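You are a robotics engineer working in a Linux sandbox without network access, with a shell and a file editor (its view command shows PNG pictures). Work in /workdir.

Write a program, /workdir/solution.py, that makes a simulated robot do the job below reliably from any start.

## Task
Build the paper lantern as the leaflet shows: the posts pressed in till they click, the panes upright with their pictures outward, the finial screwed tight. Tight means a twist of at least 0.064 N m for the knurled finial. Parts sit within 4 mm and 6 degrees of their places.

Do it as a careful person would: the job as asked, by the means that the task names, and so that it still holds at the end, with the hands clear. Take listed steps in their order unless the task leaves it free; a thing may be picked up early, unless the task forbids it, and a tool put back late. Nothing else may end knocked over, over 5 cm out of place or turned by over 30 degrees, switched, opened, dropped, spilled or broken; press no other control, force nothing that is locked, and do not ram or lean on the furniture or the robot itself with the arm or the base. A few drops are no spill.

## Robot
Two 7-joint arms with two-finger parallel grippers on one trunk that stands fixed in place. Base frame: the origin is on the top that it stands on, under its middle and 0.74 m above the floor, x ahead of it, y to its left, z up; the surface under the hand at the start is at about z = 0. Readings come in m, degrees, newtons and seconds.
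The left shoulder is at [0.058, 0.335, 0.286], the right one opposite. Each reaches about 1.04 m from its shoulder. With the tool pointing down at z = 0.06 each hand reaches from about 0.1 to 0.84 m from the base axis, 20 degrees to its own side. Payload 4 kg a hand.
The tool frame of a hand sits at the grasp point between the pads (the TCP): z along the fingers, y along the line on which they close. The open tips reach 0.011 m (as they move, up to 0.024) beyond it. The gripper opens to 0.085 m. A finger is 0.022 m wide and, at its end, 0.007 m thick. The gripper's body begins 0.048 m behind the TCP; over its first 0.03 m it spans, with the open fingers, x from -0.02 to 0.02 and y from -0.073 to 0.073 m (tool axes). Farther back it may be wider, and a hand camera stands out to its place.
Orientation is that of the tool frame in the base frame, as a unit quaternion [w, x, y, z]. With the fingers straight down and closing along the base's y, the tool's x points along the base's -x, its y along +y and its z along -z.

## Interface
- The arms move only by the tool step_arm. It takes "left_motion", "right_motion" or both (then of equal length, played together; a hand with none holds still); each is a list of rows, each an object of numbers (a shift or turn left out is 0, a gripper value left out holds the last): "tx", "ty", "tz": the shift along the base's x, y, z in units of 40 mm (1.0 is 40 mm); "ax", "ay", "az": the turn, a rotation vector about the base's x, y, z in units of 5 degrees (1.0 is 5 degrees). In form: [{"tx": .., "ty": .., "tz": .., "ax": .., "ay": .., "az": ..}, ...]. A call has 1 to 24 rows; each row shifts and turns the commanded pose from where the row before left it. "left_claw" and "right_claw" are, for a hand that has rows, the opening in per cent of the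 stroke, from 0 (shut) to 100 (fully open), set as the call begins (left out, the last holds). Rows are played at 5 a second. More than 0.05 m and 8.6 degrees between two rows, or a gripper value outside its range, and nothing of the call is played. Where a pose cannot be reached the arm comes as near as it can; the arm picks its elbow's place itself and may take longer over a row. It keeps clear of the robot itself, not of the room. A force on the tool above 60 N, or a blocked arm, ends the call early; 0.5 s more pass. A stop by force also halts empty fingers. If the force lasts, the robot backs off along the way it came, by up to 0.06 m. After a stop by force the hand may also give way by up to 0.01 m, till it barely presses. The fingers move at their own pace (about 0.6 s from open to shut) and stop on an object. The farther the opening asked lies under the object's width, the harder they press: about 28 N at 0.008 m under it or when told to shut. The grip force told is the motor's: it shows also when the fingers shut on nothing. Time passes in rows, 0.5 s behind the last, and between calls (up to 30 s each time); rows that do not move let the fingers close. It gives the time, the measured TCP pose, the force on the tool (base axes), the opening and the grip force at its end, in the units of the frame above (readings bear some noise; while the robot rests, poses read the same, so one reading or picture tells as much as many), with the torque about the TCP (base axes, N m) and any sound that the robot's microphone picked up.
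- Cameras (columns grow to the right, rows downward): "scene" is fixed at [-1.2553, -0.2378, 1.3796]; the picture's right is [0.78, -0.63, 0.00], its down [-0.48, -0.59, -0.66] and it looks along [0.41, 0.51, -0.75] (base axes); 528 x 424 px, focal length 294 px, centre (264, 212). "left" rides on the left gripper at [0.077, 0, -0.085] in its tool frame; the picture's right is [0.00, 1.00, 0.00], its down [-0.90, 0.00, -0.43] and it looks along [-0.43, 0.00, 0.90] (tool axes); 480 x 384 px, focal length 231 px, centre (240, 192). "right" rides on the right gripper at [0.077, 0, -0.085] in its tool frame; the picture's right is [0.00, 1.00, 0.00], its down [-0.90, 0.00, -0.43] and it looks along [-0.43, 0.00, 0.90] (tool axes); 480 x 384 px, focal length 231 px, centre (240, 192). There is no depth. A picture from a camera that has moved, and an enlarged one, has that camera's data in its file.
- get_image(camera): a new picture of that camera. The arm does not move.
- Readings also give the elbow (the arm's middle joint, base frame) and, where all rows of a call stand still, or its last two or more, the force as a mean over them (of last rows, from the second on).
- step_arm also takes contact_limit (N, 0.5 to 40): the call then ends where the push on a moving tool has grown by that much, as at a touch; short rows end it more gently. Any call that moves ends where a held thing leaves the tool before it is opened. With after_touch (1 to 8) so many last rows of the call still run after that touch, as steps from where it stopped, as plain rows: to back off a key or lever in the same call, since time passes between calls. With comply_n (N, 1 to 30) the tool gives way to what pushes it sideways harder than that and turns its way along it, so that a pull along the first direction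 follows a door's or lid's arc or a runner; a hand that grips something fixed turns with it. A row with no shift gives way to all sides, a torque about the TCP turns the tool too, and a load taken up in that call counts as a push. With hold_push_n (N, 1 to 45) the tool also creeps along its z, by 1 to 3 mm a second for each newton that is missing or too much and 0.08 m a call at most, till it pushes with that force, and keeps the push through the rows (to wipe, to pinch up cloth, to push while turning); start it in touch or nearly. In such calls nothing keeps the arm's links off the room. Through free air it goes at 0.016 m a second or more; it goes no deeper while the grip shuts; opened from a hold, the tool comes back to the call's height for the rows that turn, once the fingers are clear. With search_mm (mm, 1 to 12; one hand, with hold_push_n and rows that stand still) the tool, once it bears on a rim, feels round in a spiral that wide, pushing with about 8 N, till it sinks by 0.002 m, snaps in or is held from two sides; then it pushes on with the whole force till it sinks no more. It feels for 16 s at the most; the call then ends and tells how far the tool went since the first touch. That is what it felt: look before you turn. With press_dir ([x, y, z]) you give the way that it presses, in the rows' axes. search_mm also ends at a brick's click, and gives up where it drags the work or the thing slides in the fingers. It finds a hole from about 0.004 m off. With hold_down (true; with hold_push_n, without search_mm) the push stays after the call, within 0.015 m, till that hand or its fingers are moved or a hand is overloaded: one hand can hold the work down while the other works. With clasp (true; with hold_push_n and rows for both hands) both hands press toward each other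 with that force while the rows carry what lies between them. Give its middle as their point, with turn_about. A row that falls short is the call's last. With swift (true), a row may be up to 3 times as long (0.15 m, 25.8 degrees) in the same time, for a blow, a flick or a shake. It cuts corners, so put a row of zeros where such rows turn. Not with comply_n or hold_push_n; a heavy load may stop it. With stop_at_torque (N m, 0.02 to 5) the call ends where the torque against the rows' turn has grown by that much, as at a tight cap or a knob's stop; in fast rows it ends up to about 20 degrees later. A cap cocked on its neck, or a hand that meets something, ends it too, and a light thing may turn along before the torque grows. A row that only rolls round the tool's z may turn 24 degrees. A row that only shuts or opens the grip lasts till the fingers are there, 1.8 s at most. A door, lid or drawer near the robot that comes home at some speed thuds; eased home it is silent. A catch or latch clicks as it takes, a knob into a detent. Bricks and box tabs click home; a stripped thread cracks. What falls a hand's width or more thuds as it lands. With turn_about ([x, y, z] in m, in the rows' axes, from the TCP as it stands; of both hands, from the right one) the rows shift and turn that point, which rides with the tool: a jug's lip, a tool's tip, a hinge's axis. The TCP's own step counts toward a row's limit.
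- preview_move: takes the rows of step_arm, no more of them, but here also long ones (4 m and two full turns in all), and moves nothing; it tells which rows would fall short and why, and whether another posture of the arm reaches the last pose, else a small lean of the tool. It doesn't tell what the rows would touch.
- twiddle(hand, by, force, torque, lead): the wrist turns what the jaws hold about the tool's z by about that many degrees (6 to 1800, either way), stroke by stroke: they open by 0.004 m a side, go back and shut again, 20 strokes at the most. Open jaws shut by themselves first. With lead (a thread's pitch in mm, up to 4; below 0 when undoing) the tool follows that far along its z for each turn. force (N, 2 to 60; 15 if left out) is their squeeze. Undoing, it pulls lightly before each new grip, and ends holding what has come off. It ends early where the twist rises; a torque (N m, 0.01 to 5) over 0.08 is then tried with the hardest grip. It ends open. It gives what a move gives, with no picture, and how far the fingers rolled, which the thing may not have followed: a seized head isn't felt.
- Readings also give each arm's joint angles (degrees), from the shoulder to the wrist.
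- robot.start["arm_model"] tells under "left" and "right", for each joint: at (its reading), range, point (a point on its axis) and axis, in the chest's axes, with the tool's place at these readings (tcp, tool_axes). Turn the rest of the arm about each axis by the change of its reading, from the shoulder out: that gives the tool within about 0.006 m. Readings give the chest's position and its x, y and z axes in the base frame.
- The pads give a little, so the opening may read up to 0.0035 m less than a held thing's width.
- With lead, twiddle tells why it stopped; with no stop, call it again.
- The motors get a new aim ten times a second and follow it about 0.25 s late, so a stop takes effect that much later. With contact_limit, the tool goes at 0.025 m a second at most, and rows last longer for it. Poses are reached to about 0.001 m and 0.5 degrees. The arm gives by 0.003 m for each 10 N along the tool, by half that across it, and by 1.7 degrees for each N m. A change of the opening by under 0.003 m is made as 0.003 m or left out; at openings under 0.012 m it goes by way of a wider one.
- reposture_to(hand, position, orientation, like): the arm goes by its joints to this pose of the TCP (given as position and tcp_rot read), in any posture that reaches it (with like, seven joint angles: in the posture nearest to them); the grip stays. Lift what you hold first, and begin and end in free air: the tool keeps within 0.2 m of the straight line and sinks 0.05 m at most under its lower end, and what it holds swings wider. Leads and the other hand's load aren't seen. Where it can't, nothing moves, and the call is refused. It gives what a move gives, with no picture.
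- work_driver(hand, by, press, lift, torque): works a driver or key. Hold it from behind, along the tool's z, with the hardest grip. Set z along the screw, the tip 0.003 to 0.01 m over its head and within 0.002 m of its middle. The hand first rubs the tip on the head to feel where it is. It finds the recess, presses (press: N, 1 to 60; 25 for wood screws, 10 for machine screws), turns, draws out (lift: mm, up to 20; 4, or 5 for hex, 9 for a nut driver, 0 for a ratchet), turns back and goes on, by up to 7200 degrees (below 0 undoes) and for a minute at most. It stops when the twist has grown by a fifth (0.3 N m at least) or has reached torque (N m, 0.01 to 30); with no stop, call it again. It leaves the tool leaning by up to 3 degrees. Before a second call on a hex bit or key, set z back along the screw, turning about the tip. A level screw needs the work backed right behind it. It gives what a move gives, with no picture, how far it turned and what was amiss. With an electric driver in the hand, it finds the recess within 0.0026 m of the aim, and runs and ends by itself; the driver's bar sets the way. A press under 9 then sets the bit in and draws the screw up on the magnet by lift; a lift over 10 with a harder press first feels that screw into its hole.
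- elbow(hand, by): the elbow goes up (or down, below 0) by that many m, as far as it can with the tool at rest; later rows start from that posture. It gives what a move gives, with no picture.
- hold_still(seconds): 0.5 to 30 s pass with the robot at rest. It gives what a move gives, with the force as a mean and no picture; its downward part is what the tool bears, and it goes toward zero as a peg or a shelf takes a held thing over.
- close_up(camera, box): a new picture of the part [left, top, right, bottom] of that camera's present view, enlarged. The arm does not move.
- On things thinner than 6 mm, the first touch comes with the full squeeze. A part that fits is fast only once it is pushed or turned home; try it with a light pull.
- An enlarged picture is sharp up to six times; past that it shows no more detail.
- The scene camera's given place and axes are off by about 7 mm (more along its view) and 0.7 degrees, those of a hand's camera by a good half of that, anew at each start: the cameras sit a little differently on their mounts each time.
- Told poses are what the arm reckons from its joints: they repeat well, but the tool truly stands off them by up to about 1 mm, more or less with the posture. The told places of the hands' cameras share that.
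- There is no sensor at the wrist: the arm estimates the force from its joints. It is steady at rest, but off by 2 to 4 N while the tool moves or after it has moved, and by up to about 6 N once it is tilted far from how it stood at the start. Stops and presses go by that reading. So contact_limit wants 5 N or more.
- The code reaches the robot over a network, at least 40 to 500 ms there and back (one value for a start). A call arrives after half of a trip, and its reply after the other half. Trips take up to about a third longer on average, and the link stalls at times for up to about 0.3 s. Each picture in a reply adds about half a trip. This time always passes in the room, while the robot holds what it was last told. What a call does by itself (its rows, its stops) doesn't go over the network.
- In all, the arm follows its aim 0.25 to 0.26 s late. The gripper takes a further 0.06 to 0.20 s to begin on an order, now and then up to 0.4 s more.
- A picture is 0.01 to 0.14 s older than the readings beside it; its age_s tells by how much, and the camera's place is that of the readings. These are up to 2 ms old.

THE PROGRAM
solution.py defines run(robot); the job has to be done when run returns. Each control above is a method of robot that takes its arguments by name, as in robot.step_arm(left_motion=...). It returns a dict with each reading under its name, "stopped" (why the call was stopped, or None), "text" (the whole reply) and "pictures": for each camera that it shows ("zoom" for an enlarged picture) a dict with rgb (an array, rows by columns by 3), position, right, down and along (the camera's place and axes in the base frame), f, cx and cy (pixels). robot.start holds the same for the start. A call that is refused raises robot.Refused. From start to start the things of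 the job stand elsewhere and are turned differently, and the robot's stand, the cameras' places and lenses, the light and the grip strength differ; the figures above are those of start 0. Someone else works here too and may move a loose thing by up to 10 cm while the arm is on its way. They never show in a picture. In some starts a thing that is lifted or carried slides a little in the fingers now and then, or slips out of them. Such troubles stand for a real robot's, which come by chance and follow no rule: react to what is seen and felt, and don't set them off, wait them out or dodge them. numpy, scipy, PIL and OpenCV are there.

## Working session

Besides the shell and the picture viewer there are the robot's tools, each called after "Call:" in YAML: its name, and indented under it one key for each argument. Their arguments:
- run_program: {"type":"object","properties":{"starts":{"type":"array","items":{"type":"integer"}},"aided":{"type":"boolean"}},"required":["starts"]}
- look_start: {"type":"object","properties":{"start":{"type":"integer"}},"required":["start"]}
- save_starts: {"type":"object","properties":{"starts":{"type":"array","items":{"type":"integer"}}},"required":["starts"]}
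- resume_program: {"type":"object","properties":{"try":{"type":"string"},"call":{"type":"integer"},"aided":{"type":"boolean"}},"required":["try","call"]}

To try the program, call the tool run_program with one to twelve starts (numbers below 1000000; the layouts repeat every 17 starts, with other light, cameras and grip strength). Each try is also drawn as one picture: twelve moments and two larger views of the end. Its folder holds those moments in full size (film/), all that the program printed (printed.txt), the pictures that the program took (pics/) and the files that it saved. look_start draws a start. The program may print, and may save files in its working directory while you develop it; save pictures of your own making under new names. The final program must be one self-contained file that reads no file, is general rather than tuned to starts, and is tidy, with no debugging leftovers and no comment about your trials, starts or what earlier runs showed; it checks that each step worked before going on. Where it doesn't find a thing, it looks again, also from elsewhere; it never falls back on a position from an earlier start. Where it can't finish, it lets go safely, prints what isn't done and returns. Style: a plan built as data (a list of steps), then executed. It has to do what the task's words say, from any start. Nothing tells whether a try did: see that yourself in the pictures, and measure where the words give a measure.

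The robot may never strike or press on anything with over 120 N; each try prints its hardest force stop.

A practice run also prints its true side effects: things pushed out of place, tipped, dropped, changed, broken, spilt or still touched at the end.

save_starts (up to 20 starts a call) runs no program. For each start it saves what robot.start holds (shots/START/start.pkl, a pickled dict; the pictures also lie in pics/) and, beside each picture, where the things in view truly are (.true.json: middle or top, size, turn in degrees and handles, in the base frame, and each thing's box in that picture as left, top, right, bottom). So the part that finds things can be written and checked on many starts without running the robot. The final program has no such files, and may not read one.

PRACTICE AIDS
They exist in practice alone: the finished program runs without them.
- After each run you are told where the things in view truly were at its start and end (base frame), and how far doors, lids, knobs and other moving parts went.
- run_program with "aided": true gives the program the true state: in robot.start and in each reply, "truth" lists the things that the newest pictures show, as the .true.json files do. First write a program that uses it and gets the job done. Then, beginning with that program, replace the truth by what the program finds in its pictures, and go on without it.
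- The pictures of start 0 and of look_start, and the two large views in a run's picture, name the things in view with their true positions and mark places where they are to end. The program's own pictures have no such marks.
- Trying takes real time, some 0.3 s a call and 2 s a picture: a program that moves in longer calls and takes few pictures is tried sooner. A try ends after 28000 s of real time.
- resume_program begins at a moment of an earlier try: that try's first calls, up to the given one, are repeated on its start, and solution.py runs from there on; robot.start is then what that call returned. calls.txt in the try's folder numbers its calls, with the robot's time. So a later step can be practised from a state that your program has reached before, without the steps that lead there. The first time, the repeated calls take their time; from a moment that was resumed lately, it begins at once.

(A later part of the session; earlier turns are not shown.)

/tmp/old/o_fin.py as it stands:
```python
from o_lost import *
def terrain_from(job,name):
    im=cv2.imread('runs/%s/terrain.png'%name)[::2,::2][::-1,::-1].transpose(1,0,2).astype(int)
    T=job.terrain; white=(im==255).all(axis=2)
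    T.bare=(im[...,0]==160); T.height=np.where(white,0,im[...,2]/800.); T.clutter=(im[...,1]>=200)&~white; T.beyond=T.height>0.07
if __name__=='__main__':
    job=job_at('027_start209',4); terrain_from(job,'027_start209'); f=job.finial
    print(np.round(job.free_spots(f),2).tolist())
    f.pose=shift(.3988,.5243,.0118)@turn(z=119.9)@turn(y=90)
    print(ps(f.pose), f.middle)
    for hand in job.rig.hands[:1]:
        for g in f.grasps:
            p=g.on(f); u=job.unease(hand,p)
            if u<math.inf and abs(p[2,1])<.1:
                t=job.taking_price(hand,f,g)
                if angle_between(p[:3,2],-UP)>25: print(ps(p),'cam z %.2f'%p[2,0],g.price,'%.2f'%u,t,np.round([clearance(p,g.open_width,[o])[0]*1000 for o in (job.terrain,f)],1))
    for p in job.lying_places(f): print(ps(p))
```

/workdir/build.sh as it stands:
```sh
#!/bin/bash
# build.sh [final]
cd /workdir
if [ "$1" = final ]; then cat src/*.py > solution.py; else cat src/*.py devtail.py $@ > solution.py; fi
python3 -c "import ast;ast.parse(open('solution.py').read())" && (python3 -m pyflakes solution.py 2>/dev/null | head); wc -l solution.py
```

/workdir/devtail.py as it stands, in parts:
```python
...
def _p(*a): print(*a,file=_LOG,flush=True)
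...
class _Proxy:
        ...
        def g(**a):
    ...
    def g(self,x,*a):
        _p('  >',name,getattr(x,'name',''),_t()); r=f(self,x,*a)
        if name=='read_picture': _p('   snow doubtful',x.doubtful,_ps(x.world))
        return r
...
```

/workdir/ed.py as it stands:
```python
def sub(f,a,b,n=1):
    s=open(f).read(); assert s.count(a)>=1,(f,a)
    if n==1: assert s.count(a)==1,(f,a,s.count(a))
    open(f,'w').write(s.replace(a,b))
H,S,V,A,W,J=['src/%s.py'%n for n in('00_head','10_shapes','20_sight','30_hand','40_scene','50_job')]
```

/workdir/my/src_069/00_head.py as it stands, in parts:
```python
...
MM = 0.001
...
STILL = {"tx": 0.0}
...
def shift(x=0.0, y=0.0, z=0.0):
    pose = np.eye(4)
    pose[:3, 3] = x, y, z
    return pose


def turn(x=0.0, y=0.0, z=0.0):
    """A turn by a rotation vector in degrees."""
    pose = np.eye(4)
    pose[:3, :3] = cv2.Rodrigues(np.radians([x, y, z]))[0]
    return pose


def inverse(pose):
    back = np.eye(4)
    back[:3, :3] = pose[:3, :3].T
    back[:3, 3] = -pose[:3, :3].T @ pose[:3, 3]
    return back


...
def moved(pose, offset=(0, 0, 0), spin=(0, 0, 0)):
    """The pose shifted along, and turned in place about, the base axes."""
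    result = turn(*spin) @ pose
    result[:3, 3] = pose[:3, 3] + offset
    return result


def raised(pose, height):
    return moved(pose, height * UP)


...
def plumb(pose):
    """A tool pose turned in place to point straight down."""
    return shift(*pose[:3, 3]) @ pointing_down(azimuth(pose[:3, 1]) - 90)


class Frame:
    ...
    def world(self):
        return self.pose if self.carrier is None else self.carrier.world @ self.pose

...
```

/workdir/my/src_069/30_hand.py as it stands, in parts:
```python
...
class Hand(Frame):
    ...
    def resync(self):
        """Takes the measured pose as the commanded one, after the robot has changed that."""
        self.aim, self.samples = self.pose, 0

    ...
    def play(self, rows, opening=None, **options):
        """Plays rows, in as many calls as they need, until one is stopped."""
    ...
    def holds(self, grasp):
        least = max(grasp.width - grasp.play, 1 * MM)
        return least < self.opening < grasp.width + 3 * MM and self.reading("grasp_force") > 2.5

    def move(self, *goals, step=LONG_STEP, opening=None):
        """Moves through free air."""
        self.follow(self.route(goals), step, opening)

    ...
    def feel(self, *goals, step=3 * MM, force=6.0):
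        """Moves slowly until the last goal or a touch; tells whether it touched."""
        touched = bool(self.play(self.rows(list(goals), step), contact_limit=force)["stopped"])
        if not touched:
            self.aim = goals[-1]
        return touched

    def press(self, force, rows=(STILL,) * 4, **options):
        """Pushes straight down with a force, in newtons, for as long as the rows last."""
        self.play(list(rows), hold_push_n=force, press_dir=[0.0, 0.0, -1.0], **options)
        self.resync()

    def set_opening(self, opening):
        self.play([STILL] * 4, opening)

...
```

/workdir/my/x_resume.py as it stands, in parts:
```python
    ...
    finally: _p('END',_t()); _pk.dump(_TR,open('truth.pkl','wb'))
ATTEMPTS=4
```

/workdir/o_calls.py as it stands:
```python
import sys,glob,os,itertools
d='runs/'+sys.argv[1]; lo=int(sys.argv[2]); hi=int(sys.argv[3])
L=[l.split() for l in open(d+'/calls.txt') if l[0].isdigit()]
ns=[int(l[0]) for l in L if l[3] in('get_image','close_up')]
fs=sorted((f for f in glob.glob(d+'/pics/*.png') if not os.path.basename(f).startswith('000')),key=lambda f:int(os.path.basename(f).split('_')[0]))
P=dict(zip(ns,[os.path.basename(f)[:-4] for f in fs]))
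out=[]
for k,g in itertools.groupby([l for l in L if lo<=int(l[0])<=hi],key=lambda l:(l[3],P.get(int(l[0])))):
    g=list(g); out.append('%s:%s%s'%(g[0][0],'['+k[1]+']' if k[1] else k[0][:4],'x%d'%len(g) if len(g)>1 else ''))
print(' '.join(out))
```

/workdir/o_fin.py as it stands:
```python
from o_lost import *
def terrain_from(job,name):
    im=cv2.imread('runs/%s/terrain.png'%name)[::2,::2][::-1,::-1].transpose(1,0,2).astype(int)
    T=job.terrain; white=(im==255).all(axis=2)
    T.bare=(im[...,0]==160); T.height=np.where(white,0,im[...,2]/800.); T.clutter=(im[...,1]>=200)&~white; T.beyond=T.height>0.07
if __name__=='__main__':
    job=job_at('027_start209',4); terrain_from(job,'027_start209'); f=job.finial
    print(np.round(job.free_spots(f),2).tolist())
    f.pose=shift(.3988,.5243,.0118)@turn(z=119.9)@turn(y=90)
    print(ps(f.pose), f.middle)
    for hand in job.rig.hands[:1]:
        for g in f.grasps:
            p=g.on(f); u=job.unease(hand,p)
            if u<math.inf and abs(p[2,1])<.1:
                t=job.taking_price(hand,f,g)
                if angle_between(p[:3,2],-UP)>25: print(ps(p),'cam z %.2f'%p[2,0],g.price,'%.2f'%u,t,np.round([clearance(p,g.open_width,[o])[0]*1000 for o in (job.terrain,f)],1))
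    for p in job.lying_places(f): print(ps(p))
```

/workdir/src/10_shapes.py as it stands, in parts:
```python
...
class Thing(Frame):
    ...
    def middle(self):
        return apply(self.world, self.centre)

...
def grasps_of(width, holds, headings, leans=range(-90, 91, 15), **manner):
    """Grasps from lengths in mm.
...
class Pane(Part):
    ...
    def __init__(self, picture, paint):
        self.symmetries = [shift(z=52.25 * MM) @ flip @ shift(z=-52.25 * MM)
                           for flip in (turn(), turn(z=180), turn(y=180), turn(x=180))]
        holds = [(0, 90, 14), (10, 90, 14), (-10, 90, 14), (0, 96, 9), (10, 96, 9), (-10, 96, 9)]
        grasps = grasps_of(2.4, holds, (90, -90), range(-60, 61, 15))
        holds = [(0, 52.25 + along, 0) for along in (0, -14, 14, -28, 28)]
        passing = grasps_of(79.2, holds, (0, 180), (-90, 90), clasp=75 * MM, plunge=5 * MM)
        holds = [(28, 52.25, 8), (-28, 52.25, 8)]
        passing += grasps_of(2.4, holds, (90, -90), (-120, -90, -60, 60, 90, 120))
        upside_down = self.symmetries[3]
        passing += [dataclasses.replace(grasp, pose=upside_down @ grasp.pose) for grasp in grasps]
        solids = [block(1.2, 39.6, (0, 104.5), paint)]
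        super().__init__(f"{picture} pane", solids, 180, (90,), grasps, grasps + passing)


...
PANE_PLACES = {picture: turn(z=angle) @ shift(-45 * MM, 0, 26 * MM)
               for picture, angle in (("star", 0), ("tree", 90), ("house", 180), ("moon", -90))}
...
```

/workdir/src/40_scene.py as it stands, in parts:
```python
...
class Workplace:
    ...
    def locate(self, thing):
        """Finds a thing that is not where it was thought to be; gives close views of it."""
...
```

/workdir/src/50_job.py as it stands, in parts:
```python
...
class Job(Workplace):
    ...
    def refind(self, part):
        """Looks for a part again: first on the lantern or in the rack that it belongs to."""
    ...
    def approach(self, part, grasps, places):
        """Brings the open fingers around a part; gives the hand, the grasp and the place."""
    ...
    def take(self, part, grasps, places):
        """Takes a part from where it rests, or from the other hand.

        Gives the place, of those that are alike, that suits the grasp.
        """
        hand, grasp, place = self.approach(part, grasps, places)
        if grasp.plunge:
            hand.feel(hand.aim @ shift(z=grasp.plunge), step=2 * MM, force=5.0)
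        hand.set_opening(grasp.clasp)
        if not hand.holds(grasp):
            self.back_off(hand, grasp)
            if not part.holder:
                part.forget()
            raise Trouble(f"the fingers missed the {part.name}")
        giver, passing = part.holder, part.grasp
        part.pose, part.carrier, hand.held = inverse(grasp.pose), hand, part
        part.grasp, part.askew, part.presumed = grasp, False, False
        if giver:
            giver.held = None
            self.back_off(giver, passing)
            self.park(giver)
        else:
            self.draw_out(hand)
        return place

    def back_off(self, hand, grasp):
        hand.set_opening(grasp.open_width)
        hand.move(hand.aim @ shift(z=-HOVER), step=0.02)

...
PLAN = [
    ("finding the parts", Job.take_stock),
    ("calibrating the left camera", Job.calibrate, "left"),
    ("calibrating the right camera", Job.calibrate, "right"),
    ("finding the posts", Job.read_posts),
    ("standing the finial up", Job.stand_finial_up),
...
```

```bash
cd /workdir && grep -B3 "RESULT A False" runs/080_start376/log.txt | grep TROUBLE | cut -c1-140; grep -n -A8 "^def plumb\|^def slid" src/*.py | cut -c1-140
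cat > e_81.py <<'EOF'
from ed import *
sub(J,'''        if grasp.plunge:
            hand.feel(hand.aim @ shift(z=grasp.plunge), step=2 * MM, force=5.0)
        hand.set_opening(grasp.clasp)
''','''        if grasp.plunge:
            self.feel_in(hand, part, grasp)
        hand.set_opening(grasp.clasp)
''')
sub(J,'''    def back_off(self, hand, grasp):
''','''    def feel_in(self, hand, part, grasp):
        """Feels the way deeper. Beside a pane that lies flat, both tips are pressed to the ground."""
        flat = isinstance(part, Pane) and abs(part.world[2, 0]) > 0.999 and part.middle[2] < 0.03
        if flat:
            hand.move(plumb(hand.aim), step=2 * MM)
        hand.feel(hand.aim @ shift(z=grasp.plunge), step=2 * MM, force=5.0)
        if flat:
            hand.press(9)

    def back_off(self, hand, grasp):
''')
EOF
python3 e_81.py && awk 'length>100{print FILENAME": "FNR}' src/*.py
```

```text
   TROUBLE t1211 no hand can take the house pane where it is
   TROUBLE t1529 no hand can take the house pane where it is
src/00_head.py:111:def plumb(pose):
src/00_head.py-112-    """A tool pose turned in place to point straight down."""
src/00_head.py-113-    return shift(*pose[:3, 3]) @ pointing_down(azimuth(pose[:3, 1]) - 90)
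src/00_head.py-114-
src/00_head.py-115-
src/00_head.py-116-class Frame:
src/00_head.py-117-    """A pose that may ride on another frame."""
src/00_head.py-118-
src/00_head.py-119-    def __init__(self, pose=None, carrier=None):
--
src/00_head.py:147:def slid(pose):
src/00_head.py-148-    """A pose, and those a little up and down its own axis."""
src/00_head.py-149-    return [pose @ shift(z=slide * MM) for slide in (0, -12, 12)]
src/00_head.py-150-
src/00_head.py-151-
src/50_job.py: 176
```

```bash
cd /workdir && python3 - <<'EOF'
from ed import *
sub(J,'"""Feels the way deeper. Beside a pane that lies flat, both tips are pressed to the ground."""','"""Feels the way deeper. Beside a pane that lies flat, both tips bear on the ground."""')
EOF
awk 'length>100{print FILENAME": "FNR}' src/*.py
python3 mk_res2.py 079_start374 13 "tree pane" .283 .318 2 2>/dev/null || true
python3 mk_res2.py 077_start374 13 "tree pane" .283 .318 2 && sed -i 's/^ATTEMPTS=4/ATTEMPTS=10/' my/x_resume.py && ./build.sh my/x_resume.py
```

```text
2957 solution.py
```

Call:
resume_program:
  try: "077_start374"
  call: 474
  aided: true

```text
start 374: the program ran to its end; ended at 1208 s after 468 calls; force stops 0; side effects: none; picture: runs/081_start374/film.png
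truly, at the start (base frame, m): battery tea light middle [0.337, 0.007, 0.019], turned 74.0 degrees; star pane middle [0.427, 0.345, 0.058], turned -157.0 degrees; tree pane middle [0.291, 0.368, 0.058], turned -157.0 degrees; moon pane middle [0.398, 0.413, 0.058], turned -157.0 degrees; house pane middle [0.323, 0.294, 0.058], turned -157.0 degrees; lantern roof middle [0.211, -0.069, 0.029], turned -117.0 degrees; grooved post middle [0.075, 0.158, 0.069], turned -120.0 degrees; grooved post middle [0.127, 0.128, 0.069], turned -120.0 degrees; grooved post middle [0.045, 0.106, 0.069], turned -120.0 degrees; grooved post middle [0.097, 0.076, 0.069], turned -120.0 degrees; knurled finial middle [0.209, -0.229, 0.012], turned 171.0 degrees; leaflet middle [0.483, -0.088, 0.133], turned -135.0 degrees; lantern base middle [0.283, 0.141, 0.013], turned -135.0 degrees; pane rack middle [0.359, 0.356, 0.011], turned -157.0 degrees; post rack middle [0.086, 0.117, 0.011], turned -120.0 degrees
truly, at the end (base frame, m): battery tea light middle [0.284, 0.142, 0.039], turned 29.0 degrees; star pane middle [0.251, 0.173, 0.078], turned -135.0 degrees; tree pane middle [0.381, 0.346, 0.023], turned -44.0 degrees; moon pane middle [0.315, 0.173, 0.078], turned 135.0 degrees; house pane middle [0.315, 0.11, 0.078], turned 45.0 degrees; lantern roof middle [0.211, -0.069, 0.029], turned -117.0 degrees; grooved post middle [0.22, 0.141, 0.073], turned -134.0 degrees; grooved post middle [0.283, 0.078, 0.073], turned -135.0 degrees; grooved post middle [0.283, 0.205, 0.073], turned -135.0 degrees; grooved post middle [0.347, 0.142, 0.073], turned -135.0 degrees; pane rack middle [0.359, 0.358, 0.011], turned -156.0 degrees; lantern base middle [0.283, 0.142, 0.013], turned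 -135.0 degrees; folded pink t-shirt middle [0.689, 0.209, 0.031], turned 46.0 degrees; folded pink t-shirt middle [0.695, 0.215, 0.01], turned 44.0 degrees; post rack middle [0.086, 0.117, 0.011], turned -120.0 degrees; leaflet middle [0.483, -0.088, 0.133], turned -135.0 degrees
sliding in the tree pane: no hand gets at the tree pane
sliding in the tree pane: the tree pane has left the fingers
sliding in the tree pane: the tree pane has left the fingers
sliding in the tree pane: the tree pane has left the fingers
sliding in the tree pane: the tree pane has left the fingers
sliding in the tree pane: the tree pane has left the fingers
sliding in the tree pane: the tree pane has left the fingers
sliding in the tree pane: the tree pane has left the fingers
sliding in the tree pane: the tree pane has left the fingers
sliding in the tree pane: the tree pane has left the fingers
failed sliding in the tree pane
```

```bash
cd /workdir && grep -B8 "TROUBLE.*left the fingers" runs/081_start374/log.txt | grep -v "fit0\|home_in" | sed 's/; the commanded pose.*//; s/(left hand): //' | cut -c1-190
```

```text
      #97 t762.5 step l n10 {'contact_limit': 9.0} P[366.8, 364.4, 37.0] F[-1.4, 0.2, -0.2] w85.3/0 J-15,31,-12,133,24,17,-60 
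      #99 t763.8 step l n2  P[367.4, 364.0, 36.8] F[-1.9, 0.4, -1.2] w85.3/0 J-16,32,-13,132,23,18,-60 
      #100 t765.0 step l n3 {'contact_limit': 5.0} P[367.8, 364.0, 32.6] F[-0.7, -0.3, 1.5] w85.3/0 J-16,32,-12,132,23,17,-60 
      #101 t766.5 step l n4 {'hold_push_n': 9} P[367.7, 364.1, 32.5] F[-1.3, -0.7, 7.4] w85.7/0 J-16,33,-12,132,23,17,-60 
      #102 t768.9 step l n4 {'left_claw': 88.2} P[367.7, 364.3, 36.6] F[-5.5, -0.3, 18.4] w77.0/17 J-17,32,-14,132,23,17,-58 
      #104 t770.2 step l n5  P[366.9, 363.9, 53.6] F[-0.7, 1.4, -1.8] w75.2/0 J-18,29,-16,131,21,22,-57 stopped in row 4 the held thing left the tool
   TROUBLE t770 the tree pane has left the fingers
--
      #143 t818.2 step l n2  P[369.8, 363.1, 36.7] F[-1.0, 1.6, -1.3] w85.3/0 J-8,31,-3,132,6,16,-43 
      #145 t819.5 step l n2  P[369.9, 363.3, 36.7] F[-1.2, 0.7, -1.7] w85.3/0 J-9,31,-4,131,6,18,-42 
      #146 t821.1 step l n3 {'contact_limit': 5.0} P[369.1, 363.5, 32.8] F[-1.8, 0.3, -1.8] w85.3/0 J-9,32,-3,132,6,17,-42 stopped in row 3 the force on the tool changed by as much as was as
      #147 t822.5 step l n4 {'hold_push_n': 9} P[369.3, 363.4, 32.6] F[-4.0, 0.0, 8.9] w85.7/0 J-9,32,-3,132,6,17,-42 
      #148 t824.4 step l n4 {'left_claw': 88.2} P[370.4, 362.9, 35.4] F[-3.0, -1.1, 16.4] w79.2/17 J-9,32,-3,131,6,17,-42 
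      #150 t825.7 step l n5  P[369.2, 363.3, 50.0] F[-1.8, 1.2, -1.2] w74.9/0 J-9,29,-4,131,5,20,-42 stopped in row 4 the held thing left the tool
   TROUBLE t826 the tree pane has left the fingers
--
      #188 t873.1 step l n10 {'contact_limit': 9.0} P[370.7, 360.6, 36.8] F[-0.7, -0.5, -2.3] w85.3/0 J-1,31,6,132,-11,17,-26 
      #190 t874.4 step l n2  P[370.9, 360.6, 36.9] F[-1.2, -0.6, -2.0] w85.3/0 J-1,31,6,132,-11,18,-26 
      #191 t876.0 step l n3 {'contact_limit': 5.0} P[371.2, 360.7, 33.0] F[-0.7, -0.3, 1.7] w85.3/0 J-2,32,6,132,-12,17,-26 stopped in row 3 the force on the tool changed by as much as was a
      #192 t877.4 step l n4 {'hold_push_n': 9} P[371.1, 360.9, 32.7] F[-2.0, -0.1, 7.9] w85.7/0 J-1,32,6,132,-11,17,-26 
      #193 t879.5 step l n4 {'left_claw': 88.2} P[370.9, 361.2, 35.5] F[-3.8, 1.7, 16.5] w79.2/17 J-1,31,6,132,-11,18,-26 
      #195 t880.7 step l n5  P[371.0, 359.8, 50.4] F[-1.1, 0.2, -1.9] w75.6/0 J0,29,8,131,-11,21,-27 stopped in row 4 the held thing left the tool
   TROUBLE t881 the tree pane has left the fingers
--
      #233 t927.2 step l n9 {'contact_limit': 9.0} P[372.5, 358.9, 36.0] F[-1.1, 0.1, -1.3] w85.3/0 J-4,31,2,132,-2,17,-37 
      #235 t928.5 step l n2  P[372.6, 358.9, 36.2] F[-1.3, -0.5, -0.9] w85.3/0 J-5,31,1,131,-2,17,-37 
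      #236 t929.7 step l n3 {'contact_limit': 5.0} P[372.8, 358.9, 32.6] F[-0.4, -1.2, 2.4] w85.3/0 J-5,32,1,131,-2,17,-37 
      #237 t931.2 step l n4 {'hold_push_n': 9} P[372.8, 358.9, 32.5] F[-1.4, 0.4, 10.3] w85.7/1 J-5,32,1,131,-2,17,-37 
      #238 t932.8 step l n4 {'left_claw': 88.2} P[373.1, 359.1, 35.3] F[-2.4, -0.3, 15.1] w79.2/17 J-5,32,1,131,-2,17,-37 
      #240 t934.3 step l n5  P[371.7, 358.9, 52.4] F[0.2, 2.0, -1.1] w75.2/0 J-4,28,1,131,-2,21,-37 stopped in row 4 the held thing left the tool
   TROUBLE t934 the tree pane has left the fingers
--
      #278 t980.9 step l n9 {'contact_limit': 9.0} P[373.0, 356.8, 35.6] F[-1.6, 0.4, -3.4] w85.3/0 J-8,31,-3,131,7,17,-46 
      #280 t982.2 step l n2  P[373.3, 356.9, 35.7] F[-0.9, -0.5, -2.9] w85.3/0 J-8,32,-4,131,6,18,-46 
      #281 t983.7 step l n3 {'contact_limit': 5.0} P[373.3, 357.0, 32.8] F[-0.4, 0.3, -1.9] w85.3/0 J-8,32,-4,131,6,17,-46 stopped in row 3 the force on the tool changed by as much as was as
      #282 t985.2 step l n4 {'hold_push_n': 9} P[373.5, 357.0, 32.6] F[-1.9, -0.4, 9.0] w85.7/1 J-8,32,-4,131,6,17,-46 
      #283 t986.8 step l n4 {'left_claw': 88.2} P[373.2, 357.3, 35.3] F[-3.4, 2.0, 16.8] w79.2/18 J-8,32,-4,131,6,17,-46 
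      #285 t988.1 step l n5  P[373.0, 357.1, 49.7] F[-1.2, 0.8, -2.7] w75.6/0 J-9,29,-5,131,6,20,-45 stopped in row 4 the held thing left the tool
   TROUBLE t988 the tree pane has left the fingers
--
      #323 t1034.9 step l n9 {'contact_limit': 9.0} P[374.7, 355.8, 35.2] F[-0.5, 1.5, -1.3] w85.3/0 J-11,32,-8,131,16,18,-56 
      #325 t1036.2 step l n2  P[375.0, 356.1, 35.5] F[-0.7, 1.2, -1.0] w85.3/0 J-12,32,-9,130,15,18,-56 
      #326 t1037.6 step l n3 {'contact_limit': 5.0} P[375.4, 355.6, 32.8] F[-1.2, 0.4, -0.8] w85.3/0 J-11,33,-8,130,15,18,-56 stopped in row 3 the force on the tool changed by as much as was
      #327 t1039.0 step l n4 {'hold_push_n': 9} P[375.4, 355.6, 32.6] F[-1.7, -1.2, 9.2] w85.7/0 J-11,33,-8,131,15,18,-56 
      #328 t1040.7 step l n4 {'left_claw': 88.2} P[375.5, 356.0, 35.4] F[-3.3, 1.7, 16.3] w78.8/17 J-11,32,-9,130,15,18,-56 
      #330 t1042.0 step l n5  P[375.1, 355.2, 50.4] F[-2.2, -0.3, -2.7] w75.2/0 J-13,30,-10,130,14,22,-54 stopped in row 4 the held thing left the tool
   TROUBLE t1042 the tree pane has left the fingers
--
      #369 t1089.9 step l n2  P[377.2, 352.4, 36.1] F[-1.6, -0.5, -1.8] w85.3/0 J-15,33,-15,130,26,20,-68 
      #371 t1091.2 step l n2  P[377.2, 352.0, 36.2] F[-0.4, 0.1, -1.8] w85.3/0 J-16,33,-16,130,25,20,-66 
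      #372 t1092.9 step l n3 {'contact_limit': 5.0} P[377.6, 351.7, 32.9] F[-0.2, -0.4, -1.2] w85.3/0 J-16,33,-15,130,26,19,-67 stopped in row 3 the force on the tool changed by as much as w
      #373 t1094.4 step l n4 {'hold_push_n': 9} P[377.6, 351.8, 32.7] F[-0.9, -1.8, 9.0] w85.7/1 J-15,33,-15,130,26,19,-67 
      #374 t1096.4 step l n4 {'left_claw': 88.2} P[377.6, 352.2, 35.4] F[-1.4, -0.5, 15.2] w78.8/17 J-16,33,-15,130,25,20,-67 
      #376 t1097.7 step l n5  P[377.2, 352.3, 52.3] F[-0.7, 0.9, -2.1] w74.9/0 J-17,30,-18,129,23,23,-65 stopped in row 4 the held thing left the tool
   TROUBLE t1098 the tree pane has left the fingers
--
      #414 t1145.7 step l n9 {'contact_limit': 9.0} P[377.9, 351.5, 35.4] F[-0.2, -0.1, -1.6] w85.0/0 J-20,34,-22,130,36,22,-78 
      #416 t1147.0 step l n2  P[378.0, 351.6, 35.8] F[-0.3, 0.4, -0.9] w85.0/0 J-21,34,-23,129,35,22,-77 
      #417 t1148.3 step l n3 {'contact_limit': 5.0} P[378.4, 351.6, 32.5] F[-0.6, 0.2, 3.1] w85.7/2 J-21,35,-23,130,37,22,-79 
      #418 t1149.7 step l n4 {'hold_push_n': 9} P[378.4, 351.6, 32.4] F[-2.0, 0.7, 9.5] w85.7/2 J-21,35,-23,130,37,22,-79 
      #419 t1152.2 step l n4 {'left_claw': 88.2} P[378.3, 352.0, 36.6] F[-4.6, 2.3, 20.7] w77.0/18 J-22,34,-23,130,37,21,-78 
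      #421 t1153.8 step l n5  P[378.0, 351.2, 38.5] F[0.0, -0.1, -0.7] w75.6/0 J-22,34,-24,130,36,22,-78 stopped in row 2 the held thing left the tool
   TROUBLE t1154 the tree pane has left the fingers
--
      #459 t1200.8 step l n9 {'contact_limit': 9.0} P[379.0, 348.0, 36.2] F[0.5, -0.2, -1.3] w85.3/0 J-149,-43,-126,129,-60,39,21 
      #461 t1202.1 step l n2  P[379.2, 348.2, 36.3] F[-0.1, -1.0, -2.1] w85.3/0 J-149,-43,-126,129,-59,40,21 
      #462 t1203.6 step l n3 {'contact_limit': 5.0} P[379.2, 348.1, 32.9] F[-1.1, 0.3, -0.1] w85.3/0 J-150,-43,-126,129,-60,39,22 stopped in row 3 the force on the tool changed by as much as
      #463 t1205.0 step l n4 {'hold_push_n': 9} P[379.6, 347.8, 32.6] F[-2.7, -0.6, 10.0] w85.7/0 J-150,-43,-126,129,-61,39,22 
      #464 t1206.9 step l n4 {'left_claw': 88.2} P[379.7, 348.1, 35.3] F[-2.3, -0.3, 14.9] w79.2/17 J-149,-43,-126,129,-60,39,22 
      #466 t1208.3 step l n5  P[379.3, 348.1, 50.0] F[-1.6, -0.4, -1.9] w75.6/0 J-147,-41,-123,128,-56,42,19 stopped in row 4 the held thing left the tool
   TROUBLE t1208 the tree pane has left the fingers
```

```bash
cd /workdir && grep "grasp tree\|track" runs/081_start374/log.txt | cut -c1-190 | tail -30; ls runs/081_start374/fits | tail -8
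```

```text
   track003 t651 tree pane 0.87 (408.7 398.0 21.7|y-119.6 t88.7) [370. 363.  23.] r0.22 views 2 call 17 cpu1.7 true [([0.37, 0.363, 0.023], 90)]
   track004 t668 tree pane 0.95 (331.1 327.4 22.8|y133.7 t90.0) [370. 363.  23.] r0.11 views 3 call 29 cpu2.6 true [([0.37, 0.363, 0.023], 90)]
   track012 t734 tree pane 0.93 (329.9 328.4 22.4|y-85.0 t90.2) [368. 364.  22.] r0.22 views 2 call 78 cpu1.4 true [([0.369, 0.365, 0.023], 90)]
   track013 t748 tree pane 0.87 (330.0 329.2 23.6|y-124.1 t90.5) [368. 365.  23.] r0.11 views 3 call 89 cpu2.3 true [([0.369, 0.365, 0.023], 90)]
   grasp tree pane left pick (368.4 364.8 35.8|y42.8 t179.5) strain 0.76 place (368.4 364.8 135.8|y42.8 t179.5) strain 0.00 cpu0.1
   track018 t789 tree pane 0.93 (331.8 326.8 22.6|y-83.1 t90.2) [370. 362.  22.] r0.22 views 2 call 123 cpu1.4 true [([0.371, 0.363, 0.023], 90)]
   track019 t802 tree pane 0.90 (331.7 327.3 23.3|y-86.9 t90.5) [370. 363.  23.] r0.11 views 3 call 134 cpu2.6 true [([0.371, 0.363, 0.023], 90)]
   grasp tree pane left pick (369.9 363.1 35.6|y43.0 t179.2) strain 0.78 place (369.9 363.1 135.6|y43.0 t179.2) strain 0.00 cpu0.1
   track024 t845 tree pane 0.94 (333.2 324.2 22.4|y-77.7 t90.2) [371. 360.  22.] r0.22 views 2 call 169 cpu1.4 true [([0.372, 0.361, 0.023], 90)]
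   track025 t858 tree pane 0.86 (333.5 324.8 23.4|y-126.0 t90.5) [371. 361.  23.] r0.11 views 3 call 180 cpu2.4 true [([0.372, 0.361, 0.023], 90)]
   grasp tree pane left pick (371.5 360.8 35.7|y43.4 t179.5) strain 0.75 place (371.5 360.8 135.7|y43.4 t179.5) strain 0.00 cpu0.1
   track030 t899 tree pane 0.95 (335.1 322.1 22.4|y136.5 t90.0) [373. 358.  22.] r0.22 views 2 call 214 cpu1.5 true [([0.373, 0.359, 0.023], 90)]
   track031 t916 tree pane 0.95 (335.5 322.4 22.9|y136.8 t90.0) [373. 359.  23.] r0.11 views 3 call 226 cpu2.4 true [([0.373, 0.359, 0.023], 90)]
   grasp tree pane left pick (373.0 358.7 35.6|y44.1 t179.7) strain 0.75 place (373.0 358.7 135.6|y44.1 t179.7) strain 0.00 cpu0.1
   track036 t953 tree pane 0.95 (336.8 319.6 22.5|y168.7 t90.4) [374. 356.  22.] r0.22 views 2 call 259 cpu1.4 true [([0.374, 0.357, 0.023], 90)]
   track037 t970 tree pane 0.97 (336.9 320.1 22.9|y134.6 t90.0) [374. 357.  23.] r0.11 views 3 call 271 cpu2.4 true [([0.374, 0.357, 0.023], 90)]
   grasp tree pane left pick (374.1 356.8 35.7|y44.7 t179.7) strain 0.75 place (374.1 356.8 135.7|y44.7 t179.7) strain 0.00 cpu0.1
   track042 t1007 tree pane 0.95 (338.0 318.5 22.1|y120.0 t90.0) [375. 355.  22.] r0.22 views 2 call 304 cpu1.3 true [([0.375, 0.356, 0.023], 90)]
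   track043 t1024 tree pane 0.96 (338.1 318.6 22.8|y137.3 t90.0) [375. 356.  23.] r0.11 views 3 call 316 cpu2.2 true [([0.375, 0.356, 0.023], 90)]
   grasp tree pane left pick (374.9 355.6 35.5|y45.2 t179.7) strain 0.75 place (374.9 355.6 135.5|y45.2 t179.7) strain 0.00 cpu0.1
   track048 t1061 tree pane 0.94 (341.1 314.5 22.2|y-173.7 t90.2) [378. 352.  22.] r0.22 views 2 call 349 cpu1.5 true [([0.378, 0.352, 0.023], 90)]
   track049 t1077 tree pane 0.95 (340.9 314.5 22.9|y153.3 t90.1) [377. 352.  23.] r0.11 views 3 call 361 cpu2.5 true [([0.378, 0.352, 0.023], 90)]
   grasp tree pane left pick (377.5 351.8 35.6|y45.6 t179.7) strain 0.73 place (377.5 351.8 135.6|y45.6 t179.7) strain 0.00 cpu0.1
   track054 t1118 tree pane 0.95 (342.2 313.1 22.5|y-91.4 t90.2) [379. 351.  22.] r0.22 views 2 call 395 cpu1.4 true [([0.379, 0.351, 0.023], 90)]
   track055 t1134 tree pane 0.96 (342.4 313.2 22.8|y148.0 t90.1) [379. 351.  23.] r0.11 views 3 call 407 cpu2.5 true [([0.379, 0.351, 0.023], 90)]
   grasp tree pane left pick (378.7 350.8 35.5|y46.1 t179.7) strain 0.72 place (378.7 350.8 135.5|y46.1 t179.7) strain 0.00 cpu0.1
   track060 t1173 tree pane 0.95 (342.4 310.1 22.2|y-128.7 t90.2) [379. 348.  22.] r0.22 views 2 call 440 cpu1.4 true [([0.38, 0.348, 0.023], 90)]
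   track061 t1190 tree pane 0.96 (342.9 310.4 22.7|y146.8 t90.0) [379. 348.  23.] r0.11 views 3 call 452 cpu2.4 true [([0.38, 0.348, 0.023], 90)]
   grasp tree pane left pick (379.2 347.9 35.4|y45.9 t179.8) strain 0.73 place (379.2 347.9 135.4|y45.9 t179.8) strain 0.00 cpu0.1
056.jpg
057.jpg
058.jpg
059.jpg
060.jpg
061.jpg
062.jpg
063.jpg
```

```bash
cd /workdir && python3 o_calls.py 081_start374 930 945; python3 o_calls.py 081_start374 455 470; ls runs/081_start374/pics | tail -6; ls runs/081_start374/film; python3 - <<'EOF'
import cv2,numpy as np
a=cv2.imread('runs/081_start374/fits/061.jpg'); b=cv2.imread('runs/081_start374/fits/063.jpg'); c=cv2.imread('runs/081_start374/fits/062.jpg')
print(a.shape,b.shape)
row2=np.hstack([c,b,np.zeros_like(b)])
cv2.imwrite('my/a.png',np.vstack([a,row2[:,:a.shape[1]]]))
EOF
```

```text
930:stepx2 932:prev 933:clos 934:stepx2 936:clos 937:stepx4 941:prev 942:step
455:step 456:prev 457:stepx2 459:prev 460:[851_zoom] 461:stepx2 463:[856_zoom] 464:step 465:prev 466:step 467:prev 468:stepx3
990_zoom.json
990_zoom.png
995_zoom.json
995_zoom.png
998_zoom.json
998_zoom.png
00_635s.png
01_668s.png
02_705s.png
03_782s.png
04_824s.png
05_869s.png
06_916s.png
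07_965s.png
08_1016s.png
09_1126s.png
10_1188s.png
11_1208s.png
(384, 1440, 3) (384, 480, 3)
```

View /workdir/my/a.png

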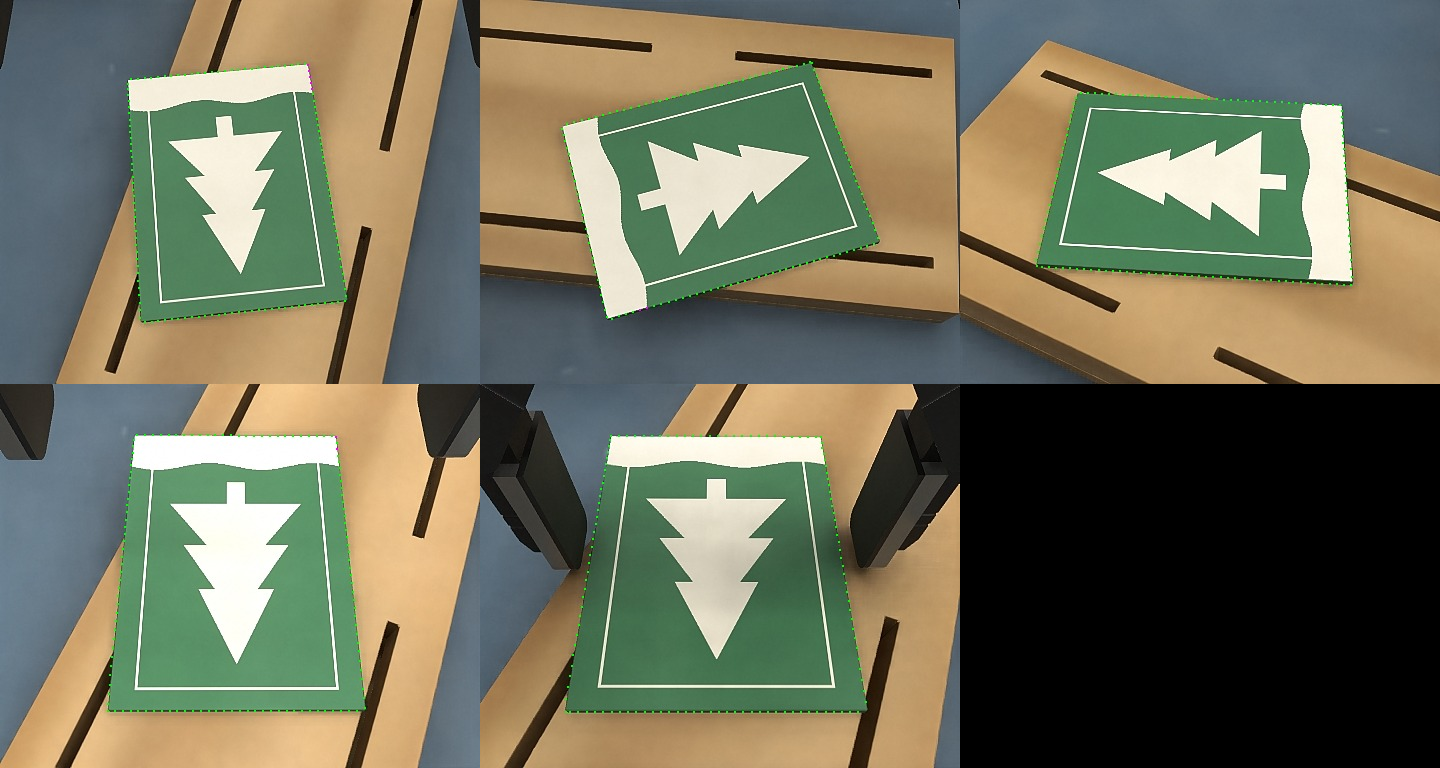

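```bash
cd /workdir && grep "meas" runs/077_start374/log.txt | sed 's/.*t[0-9]* \([a-z ]*\) [01]\.[0-9]* .*inhand\(.*\) base.*/\1 \2/' | head -12; echo; grep "claw': 88.2" runs/080_start376/log.txt | sed "s/.*step \(.\) .*P\[\(.*\)\] F\[\(.*\)\] \(w[0-9./]*\) \(J[^ ]*\).*/\1 \2 | \3 \4 \5/" | head -32; grep "claw': 88.2" runs/077_start376/log.txt runs/074_start357/log.txt runs/074_start361/log.txt | sed "s/.*step \(.\) .*P\[\(.*\)\] F\[\(.*\)\] \(w[0-9./]*\) \(J[^ ]*\).*/\1 \2 | \3 \4 \5/"; grep -n "STEP\|  > " runs/081_start374/log.txt | head -14; grep -n "#7[0-9] \|#8[0-9] " runs/081_start374/log.txt | cut -c1-90 | head -5; python3 o_calls.py 081_start374 535 560
```

```text
post  [1.1, -1.0, 7.4] [0.2, 0.4, -0.1]
post  [1.5, -0.2, 5.7] [0.4, 1.1, 0.0]
      #248 t311.0 step r n5  P[45.2, 106.9, 164.8] F[0.3, 0.5, 0.9] w0.0/19 J61,35,-47,100,29,59,-58 stopped in row 5 (right hand): the held thing left the tool; the commanded pose is now the measured one
post  [-1.5, -0.1, 1.5] [-0.3, -1.5, -0.1]
post  [-0.6, -0.2, -1.4] [-0.4, -0.4, -0.5]
post  [0.1, 0.4, -2.0] [-0.5, -0.4, -0.1]
tea light  [0.0, -0.9, -0.8] [-0.0, 0.2, 0.0]
house pane  [1.3, -0.2, -0.1] [0.0, -0.0, -0.5]
moon pane  [-0.5, -1.0, -1.6] [0.3, -0.5, -0.4]

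r 310.9, 212.3, 35.8 | 0.5, 0.2, 3.5 w78.7/18 J53,57,-26,72,28,56,-69
r 310.9, 211.9, 34.7 | 0.4, -2.4, 10.3 w79.2/17 J52,57,-26,72,27,56,-68
r 311.1, 213.2, 35.1 | -2.3, 0.2, 12.5 w78.7/18 J53,57,-25,71,25,56,-67
r 310.9, 214.0, 37.9 | -0.8, 0.1, 3.1 w75.6/0 J55,57,-23,70,24,57,-66
r 311.8, 210.3, 34.6 | -1.7, 0.6, 10.3 w78.7/18 J54,56,-22,73,22,53,-65
r 312.8, 215.2, 34.2 | -1.5, 0.0, 11.2 w78.7/18 J55,56,-20,72,21,54,-64
r 311.7, 214.8, 35.0 | -0.2, 1.1, 6.3 w78.7/18 J56,56,-19,71,20,55,-64
r 312.4, 218.4, 34.2 | -1.2, 1.3, 10.5 w78.7/18 J56,56,-19,72,19,54,-63
r 311.6, 220.5, 34.6 | -1.4, 1.7, 10.7 w78.7/18 J56,56,-18,71,18,54,-62
r 310.4, 220.5, 35.4 | -2.1, -0.8, 7.1 w79.2/17 J58,56,-16,70,16,55,-62
r 298.2, 218.5, 34.6 | -1.1, 0.8, 10.5 w79.2/18 J58,55,-16,73,16,53,-62
r 300.7, 219.8, 34.4 | -0.7, -4.0, 12.6 w79.2/18 J58,56,-16,72,15,54,-61
r 299.1, 224.9, 38.4 | -2.4, 1.9, 8.6 w73.7/6 J61,57,-13,68,14,58,-62
r 301.2, 221.2, 35.1 | -2.2, -2.7, 9.4 w78.7/19 J59,56,-13,70,12,55,-59
r 301.3, 222.2, 35.2 | -3.6, -4.1, 15.4 w78.7/18 J61,56,-11,70,11,54,-59
r 300.7, 222.6, 35.4 | -0.9, -1.0, 7.3 w78.7/18 J62,55,-10,71,10,54,-58
r 300.8, 222.9, 35.8 | -3.8, -1.5, 9.3 w78.7/18 J62,55,-8,70,9,54,-57
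r 301.2, 223.9, 35.3 | -2.1, -2.2, 14.3 w78.7/18 J63,56,-8,70,8,55,-56
r 299.0, 227.3, 39.0 | -2.3, 0.6, 12.3 w73.7/9 J64,56,-7,69,7,56,-56
r 301.6, 224.7, 35.5 | -0.2, -0.7, 9.5 w78.7/18 J64,56,-6,70,6,55,-55
r 301.4, 223.9, 35.5 | -1.6, -4.6, 13.0 w78.7/18 J64,55,-5,70,5,54,-54
r 299.5, 226.1, 35.6 | -0.6, 0.5, 7.6 w78.7/18 J65,56,-4,70,5,55,-54
r 300.9, 225.2, 35.3 | -1.1, -1.3, 9.9 w78.7/18 J65,55,-4,70,4,54,-54
r 302.1, 221.6, 34.4 | -3.2, -0.3, 10.2 w79.2/17 J64,54,-4,72,4,52,-52
r 302.7, 222.9, 34.7 | -4.3, 0.3, 11.5 w78.7/18 J64,55,-3,71,3,53,-52
r 304.8, 224.2, 35.3 | -1.3, -2.6, 7.0 w78.7/18 J65,55,-3,70,3,54,-53
r 305.2, 225.7, 35.2 | -1.7, 0.8, 9.1 w79.2/18 J65,55,-2,70,3,54,-52
r 307.2, 227.4, 35.3 | -1.0, -2.4, 11.9 w79.2/19 J65,56,-2,69,3,55,-52
r 292.5, 223.4, 35.5 | -1.9, -0.8, 8.2 w78.7/18 J66,55,-2,71,2,54,-53
r 292.9, 223.6, 35.2 | -2.0, -0.7, 9.4 w78.7/18 J66,55,-2,71,2,54,-53
r 293.2, 224.9, 35.2 | -3.3, -3.2, 14.0 w78.7/18 J66,55,-2,70,2,54,-52
r 309.9, 212.2, 35.8 | -0.8, -2.4, 5.9 w78.7/18 J53,57,-26,72,28,56,-69
l 436.6, 149.2, 13.7 | -0.3, 0.6, 7.4 w78.7/18 J-1,49,-40,111,50,39,35
l 436.4, 147.3, 15.9 | 0.8, -0.4, 3.6 w75.1/0 J-3,50,-44,111,53,41,33
l 432.9, 148.4, 13.5 | -0.8, -0.4, 9.0 w78.7/18 J-4,52,-46,112,56,42,29
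l 430.6, 120.0, 13.5 | 1.0, -1.0, 7.1 w78.7/18 J-130,-46,-145,110,-43,37,96
l 562.4, 401.9, 14.9 | -0.4, 1.5, 4.7 w76.4/3 J-34,57,-44,93,48,50,-30
l 563.0, 397.0, 15.3 | -0.5, 0.9, 2.5 w76.0/2 J-22,50,-22,94,26,40,-13
l 564.8, 395.0, 13.4 | 0.5, 0.0, 7.4 w79.2/17 J-24,51,-27,94,32,42,-18
l 316.7, 186.3, 21.6 | -0.6, -1.4, -0.7 w78.8/18 J170,-46,138,124,37,38,-62
l 343.2, 498.4, 13.5 | -0.3, 1.4, 6.5 w78.8/18 J-38,37,-10,129,22,16,-20
1:STEP sliding in the tree pane t635 call 0
8:  > read_picture star pane t644
21:  > read_picture tree pane t668
24:  > regroove tree pane t668
26:  > hand_round tree pane t668
28:  > drag_clear tree pane t668
56:  > read_picture star pane t713
65:  > read_picture tree pane t727
77:  > read_picture tree pane t748
80:  > regroove tree pane t748
82:  > hand_round tree pane t748
105:  > read_picture tree pane t782
117:  > read_picture tree pane t802
120:  > regroove tree pane t802
63:      #70 t727.0 step l n5 {'left_claw': 100.0} P[443.1, 209.4, 240.4] F[-0.9, -0.2, -0
67:      #73 t729.5 step l n5 {'left_claw': 100.0} P[441.6, 302.2, 294.5] F[-1.9, -0.6, -2
68:      #76 t732.5 step l n9 {'left_claw': 100.0} P[425.1, 397.5, 294.4] F[-1.1, 0.3, -1.
69:      #77 t734.1 step l n5 {'left_claw': 100.0} P[416.9, 444.9, 293.8] F[-1.6, -0.8, -0
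71:      #80 t737.6 step l n4 {'left_claw': 100.0} P[379.8, 384.6, 180.2] F[-1.4, 1.3, 0.4
535:[939_zoom] 536:prev 537:step 538:prev 539:step 540:[944_zoom] 541:prev 542:stepx2 544:[949_zoom] 545:prev 546:step 547:[952_zoom] 548:prev 549:step 550:[963_zoom] 551:prev 552:stepx2 554:[967_zoom] 555:prev 556:step 557:[970_zoom] 558:prev 559:stepx2
```

```bash
cd /workdir && grep -n " 734\.[0-9]" runs/081_start374/calls.txt | head -3; cat > my/x_edge.py <<'EOF'

def _exp(job):
    star=job.panes['star']; star.pose,star.carrier=PANE_PLACES['star'],job.base
    pane=job.panes['tree']; pane.last_seen=np.array([.369,.365,0]); job.refind(pane); res=collections.defaultdict(list)
    edge=[g for g in pane.passing if g.plunge]; home=pane.pose
    S=['lean+','lean-','gentle','hard','stage','soft','push18']
    for trial in range(28):
        s=S[trial%len(S)]; hand=None
        try:
            hand,grasp,place=job.approach(pane,edge,lambda:[raised(pane.world,.1)])
            hand.move(plumb(hand.aim),step=2*MM)
            if s[:4]=='lean':
                piv=shift(z=.012); sign=1 if s[4]=='+' else -1
                hand.move(raised(hand.aim,3*MM),raised(hand.aim,3*MM)@piv@turn(y=sign*12)@inverse(piv),step=5*MM)
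            if s=='stage': hand.set_opening(.082)
            hand.feel(raised(hand.aim,-6*MM),step=2*MM,force=5.0)
            if s in('soft','push18'):
                f=4 if s=='soft' else 18
                hand.press(f); hand.play([STILL]*5,grasp.clasp,hold_push_n=f,press_dir=[0.,0.,-1.]); hand.resync()
            else:
                hand.press(9); hand.set_opening({'gentle':.0778,'hard':0.}.get(s,grasp.clasp))
            ok=hand.holds(grasp); at=hand.aim; stage=0
            if ok:
                hand.move(raised(hand.aim,7*MM),step=3*MM); hand.play([STILL]*5)
                ok=hand.holds(grasp); stage=1
            if ok:
                hand.move(raised(hand.aim,.025),step=.01); ok=hand.holds(grasp); stage=2
            if ok: hand.feel(raised(at,-1*MM),step=4*MM,force=6.)
            job.back_off(hand,grasp)
        except Trouble as t:
            ok=False
            if hand: hand.resync(); job.back_off(hand,grasp)
            else: job.locate(pane); continue
        res[s].append(int(ok)); _p('RESULT',s,ok,stage); job.rig.bumps=0
        if pane.pose is None: job.locate(pane)
    print(dict(res))
PLAN[13]=(PLAN[13][0],_exp); PLAN[14]=(PLAN[14][0],lambda job:None)
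ATTEMPTS=1
EOF
./build.sh my/x_resume.py my/x_edge.py
```

```text
553:553 734.1 s step_arm
554:554 734.2 s close_up
2995 solution.py
```

Call:
resume_program:
  try: "081_start374"
  call: 553
  aided: true

```text
start 374: the program ran to its end; ended at 1401 s after 524 calls; force stops 0; side effects: none; picture: runs/082_start374/film.png
truly, at the start (base frame, m): battery tea light middle [0.337, 0.007, 0.019], turned 74.0 degrees; star pane middle [0.427, 0.345, 0.058], turned -157.0 degrees; tree pane middle [0.291, 0.368, 0.058], turned -157.0 degrees; moon pane middle [0.398, 0.413, 0.058], turned -157.0 degrees; house pane middle [0.323, 0.294, 0.058], turned -157.0 degrees; lantern roof middle [0.211, -0.069, 0.029], turned -117.0 degrees; grooved post middle [0.075, 0.158, 0.069], turned -120.0 degrees; grooved post middle [0.127, 0.128, 0.069], turned -120.0 degrees; grooved post middle [0.045, 0.106, 0.069], turned -120.0 degrees; grooved post middle [0.097, 0.076, 0.069], turned -120.0 degrees; knurled finial middle [0.209, -0.229, 0.012], turned 171.0 degrees; leaflet middle [0.483, -0.088, 0.133], turned -135.0 degrees; lantern base middle [0.283, 0.141, 0.013], turned -135.0 degrees; pane rack middle [0.359, 0.356, 0.011], turned -157.0 degrees; post rack middle [0.086, 0.117, 0.011], turned -120.0 degrees
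truly, at the end (base frame, m): star pane middle [0.251, 0.173, 0.078], turned -135.0 degrees; tree pane middle [0.394, 0.338, 0.023], turned -38.0 degrees; moon pane middle [0.315, 0.173, 0.078], turned 135.0 degrees; house pane middle [0.315, 0.11, 0.078], turned 45.0 degrees; lantern roof middle [0.211, -0.069, 0.029], turned -117.0 degrees; grooved post middle [0.22, 0.141, 0.073], turned -134.0 degrees; grooved post middle [0.283, 0.078, 0.073], turned -135.0 degrees; grooved post middle [0.283, 0.205, 0.073], turned -135.0 degrees; grooved post middle [0.347, 0.142, 0.073], turned -135.0 degrees; knurled finial middle [0.41, 0.049, 0.016], turned 108.0 degrees; pane rack middle [0.369, 0.354, 0.011], turned -155.0 degrees; lantern base middle [0.283, 0.142, 0.013], turned -135.0 degrees; folded pink t-shirt middle [0.689, 0.209, 0.031], turned 46.0 degrees; folded pink t-shirt middle [0.695, 0.215, 0.01], turned 44.0 degrees; post rack middle [0.086, 0.117, 0.011], turned -120.0 degrees; leaflet middle [0.483, -0.088, 0.133], turned -135.0 degrees
{'lean+': [1, 1, 1, 1], 'lean-': [1, 1, 1, 1], 'gentle': [0, 0, 0, 0], 'hard': [1, 1, 0, 1], 'stage': [0, 0, 1, 0], 'soft': [0, 0, 1, 0], 'push18': [0, 0, 1, 1]}
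```

```bash
cd /workdir && cat > e_83.py <<'EOF'
from ed import *
sub(S,'''        holds = [(0, 52.25 + along, 0) for along in (0, -14, 14, -28, 28)]
        passing = grasps_of(79.2, holds, (0, 180), (-90, 90), clasp=75 * MM, plunge=5 * MM)
''','''        # By its edges it is taken with the hand at a slant, so that the pads' corners get low.
        holds, leans = [(0, 52.25 + up, -2.5) for up in (0, -14, 14, -28, 28)], (-102, -78, 78, 102)
        passing = grasps_of(79.2, holds, (0, 180), leans, clasp=75 * MM, plunge=6 * MM)
''')
sub(J,'''            hand.move(plumb(hand.aim), step=2 * MM)
        hand.feel(hand.aim @ shift(z=grasp.plunge)''','''            jaws = hand.aim[:3, 1]
            hand.move(moved(hand.aim, spin=np.degrees(np.cross(jaws, jaws * [1, 1, 0]))), step=MM)
        hand.feel(hand.aim @ shift(z=grasp.plunge)''')
EOF
python3 e_83.py && awk 'length>100{print FILENAME": "FNR}' src/*.py; grep -n -A6 "^def pointing_down\|^def moved" src/00_head.py
cat > my/x_edge.py <<'EOF'

def _exp(job):
    star=job.panes['star']; star.pose,star.carrier=PANE_PLACES['star'],job.base
    job.panes['tree'].last_seen=np.array([.369,.365,0])
PLAN[12]=(PLAN[12][0],_exp)
EOF
sed -i 's/PLAN\[13:15\]/PLAN[12:15]/' my/x_resume.py && ./build.sh my/x_resume.py my/x_edge.py
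```

```text
85:def moved(pose, offset=(0, 0, 0), spin=(0, 0, 0)):
86-    """The pose shifted along, and turned in place about, the base axes."""
87-    result = turn(*spin) @ pose
88-    result[:3, 3] = pose[:3, 3] + offset
89-    return result
90-
91-
--
106:def pointing_down(heading, lean=0.0):
107-    """Tool axes with the camera looking toward heading; lean turns its view downward."""
108-    return turn(z=heading) @ turn(y=180.0 + lean)
109-
110-
111-def plumb(pose):
112-    """A tool pose turned in place to point straight down."""
2964 solution.py
```

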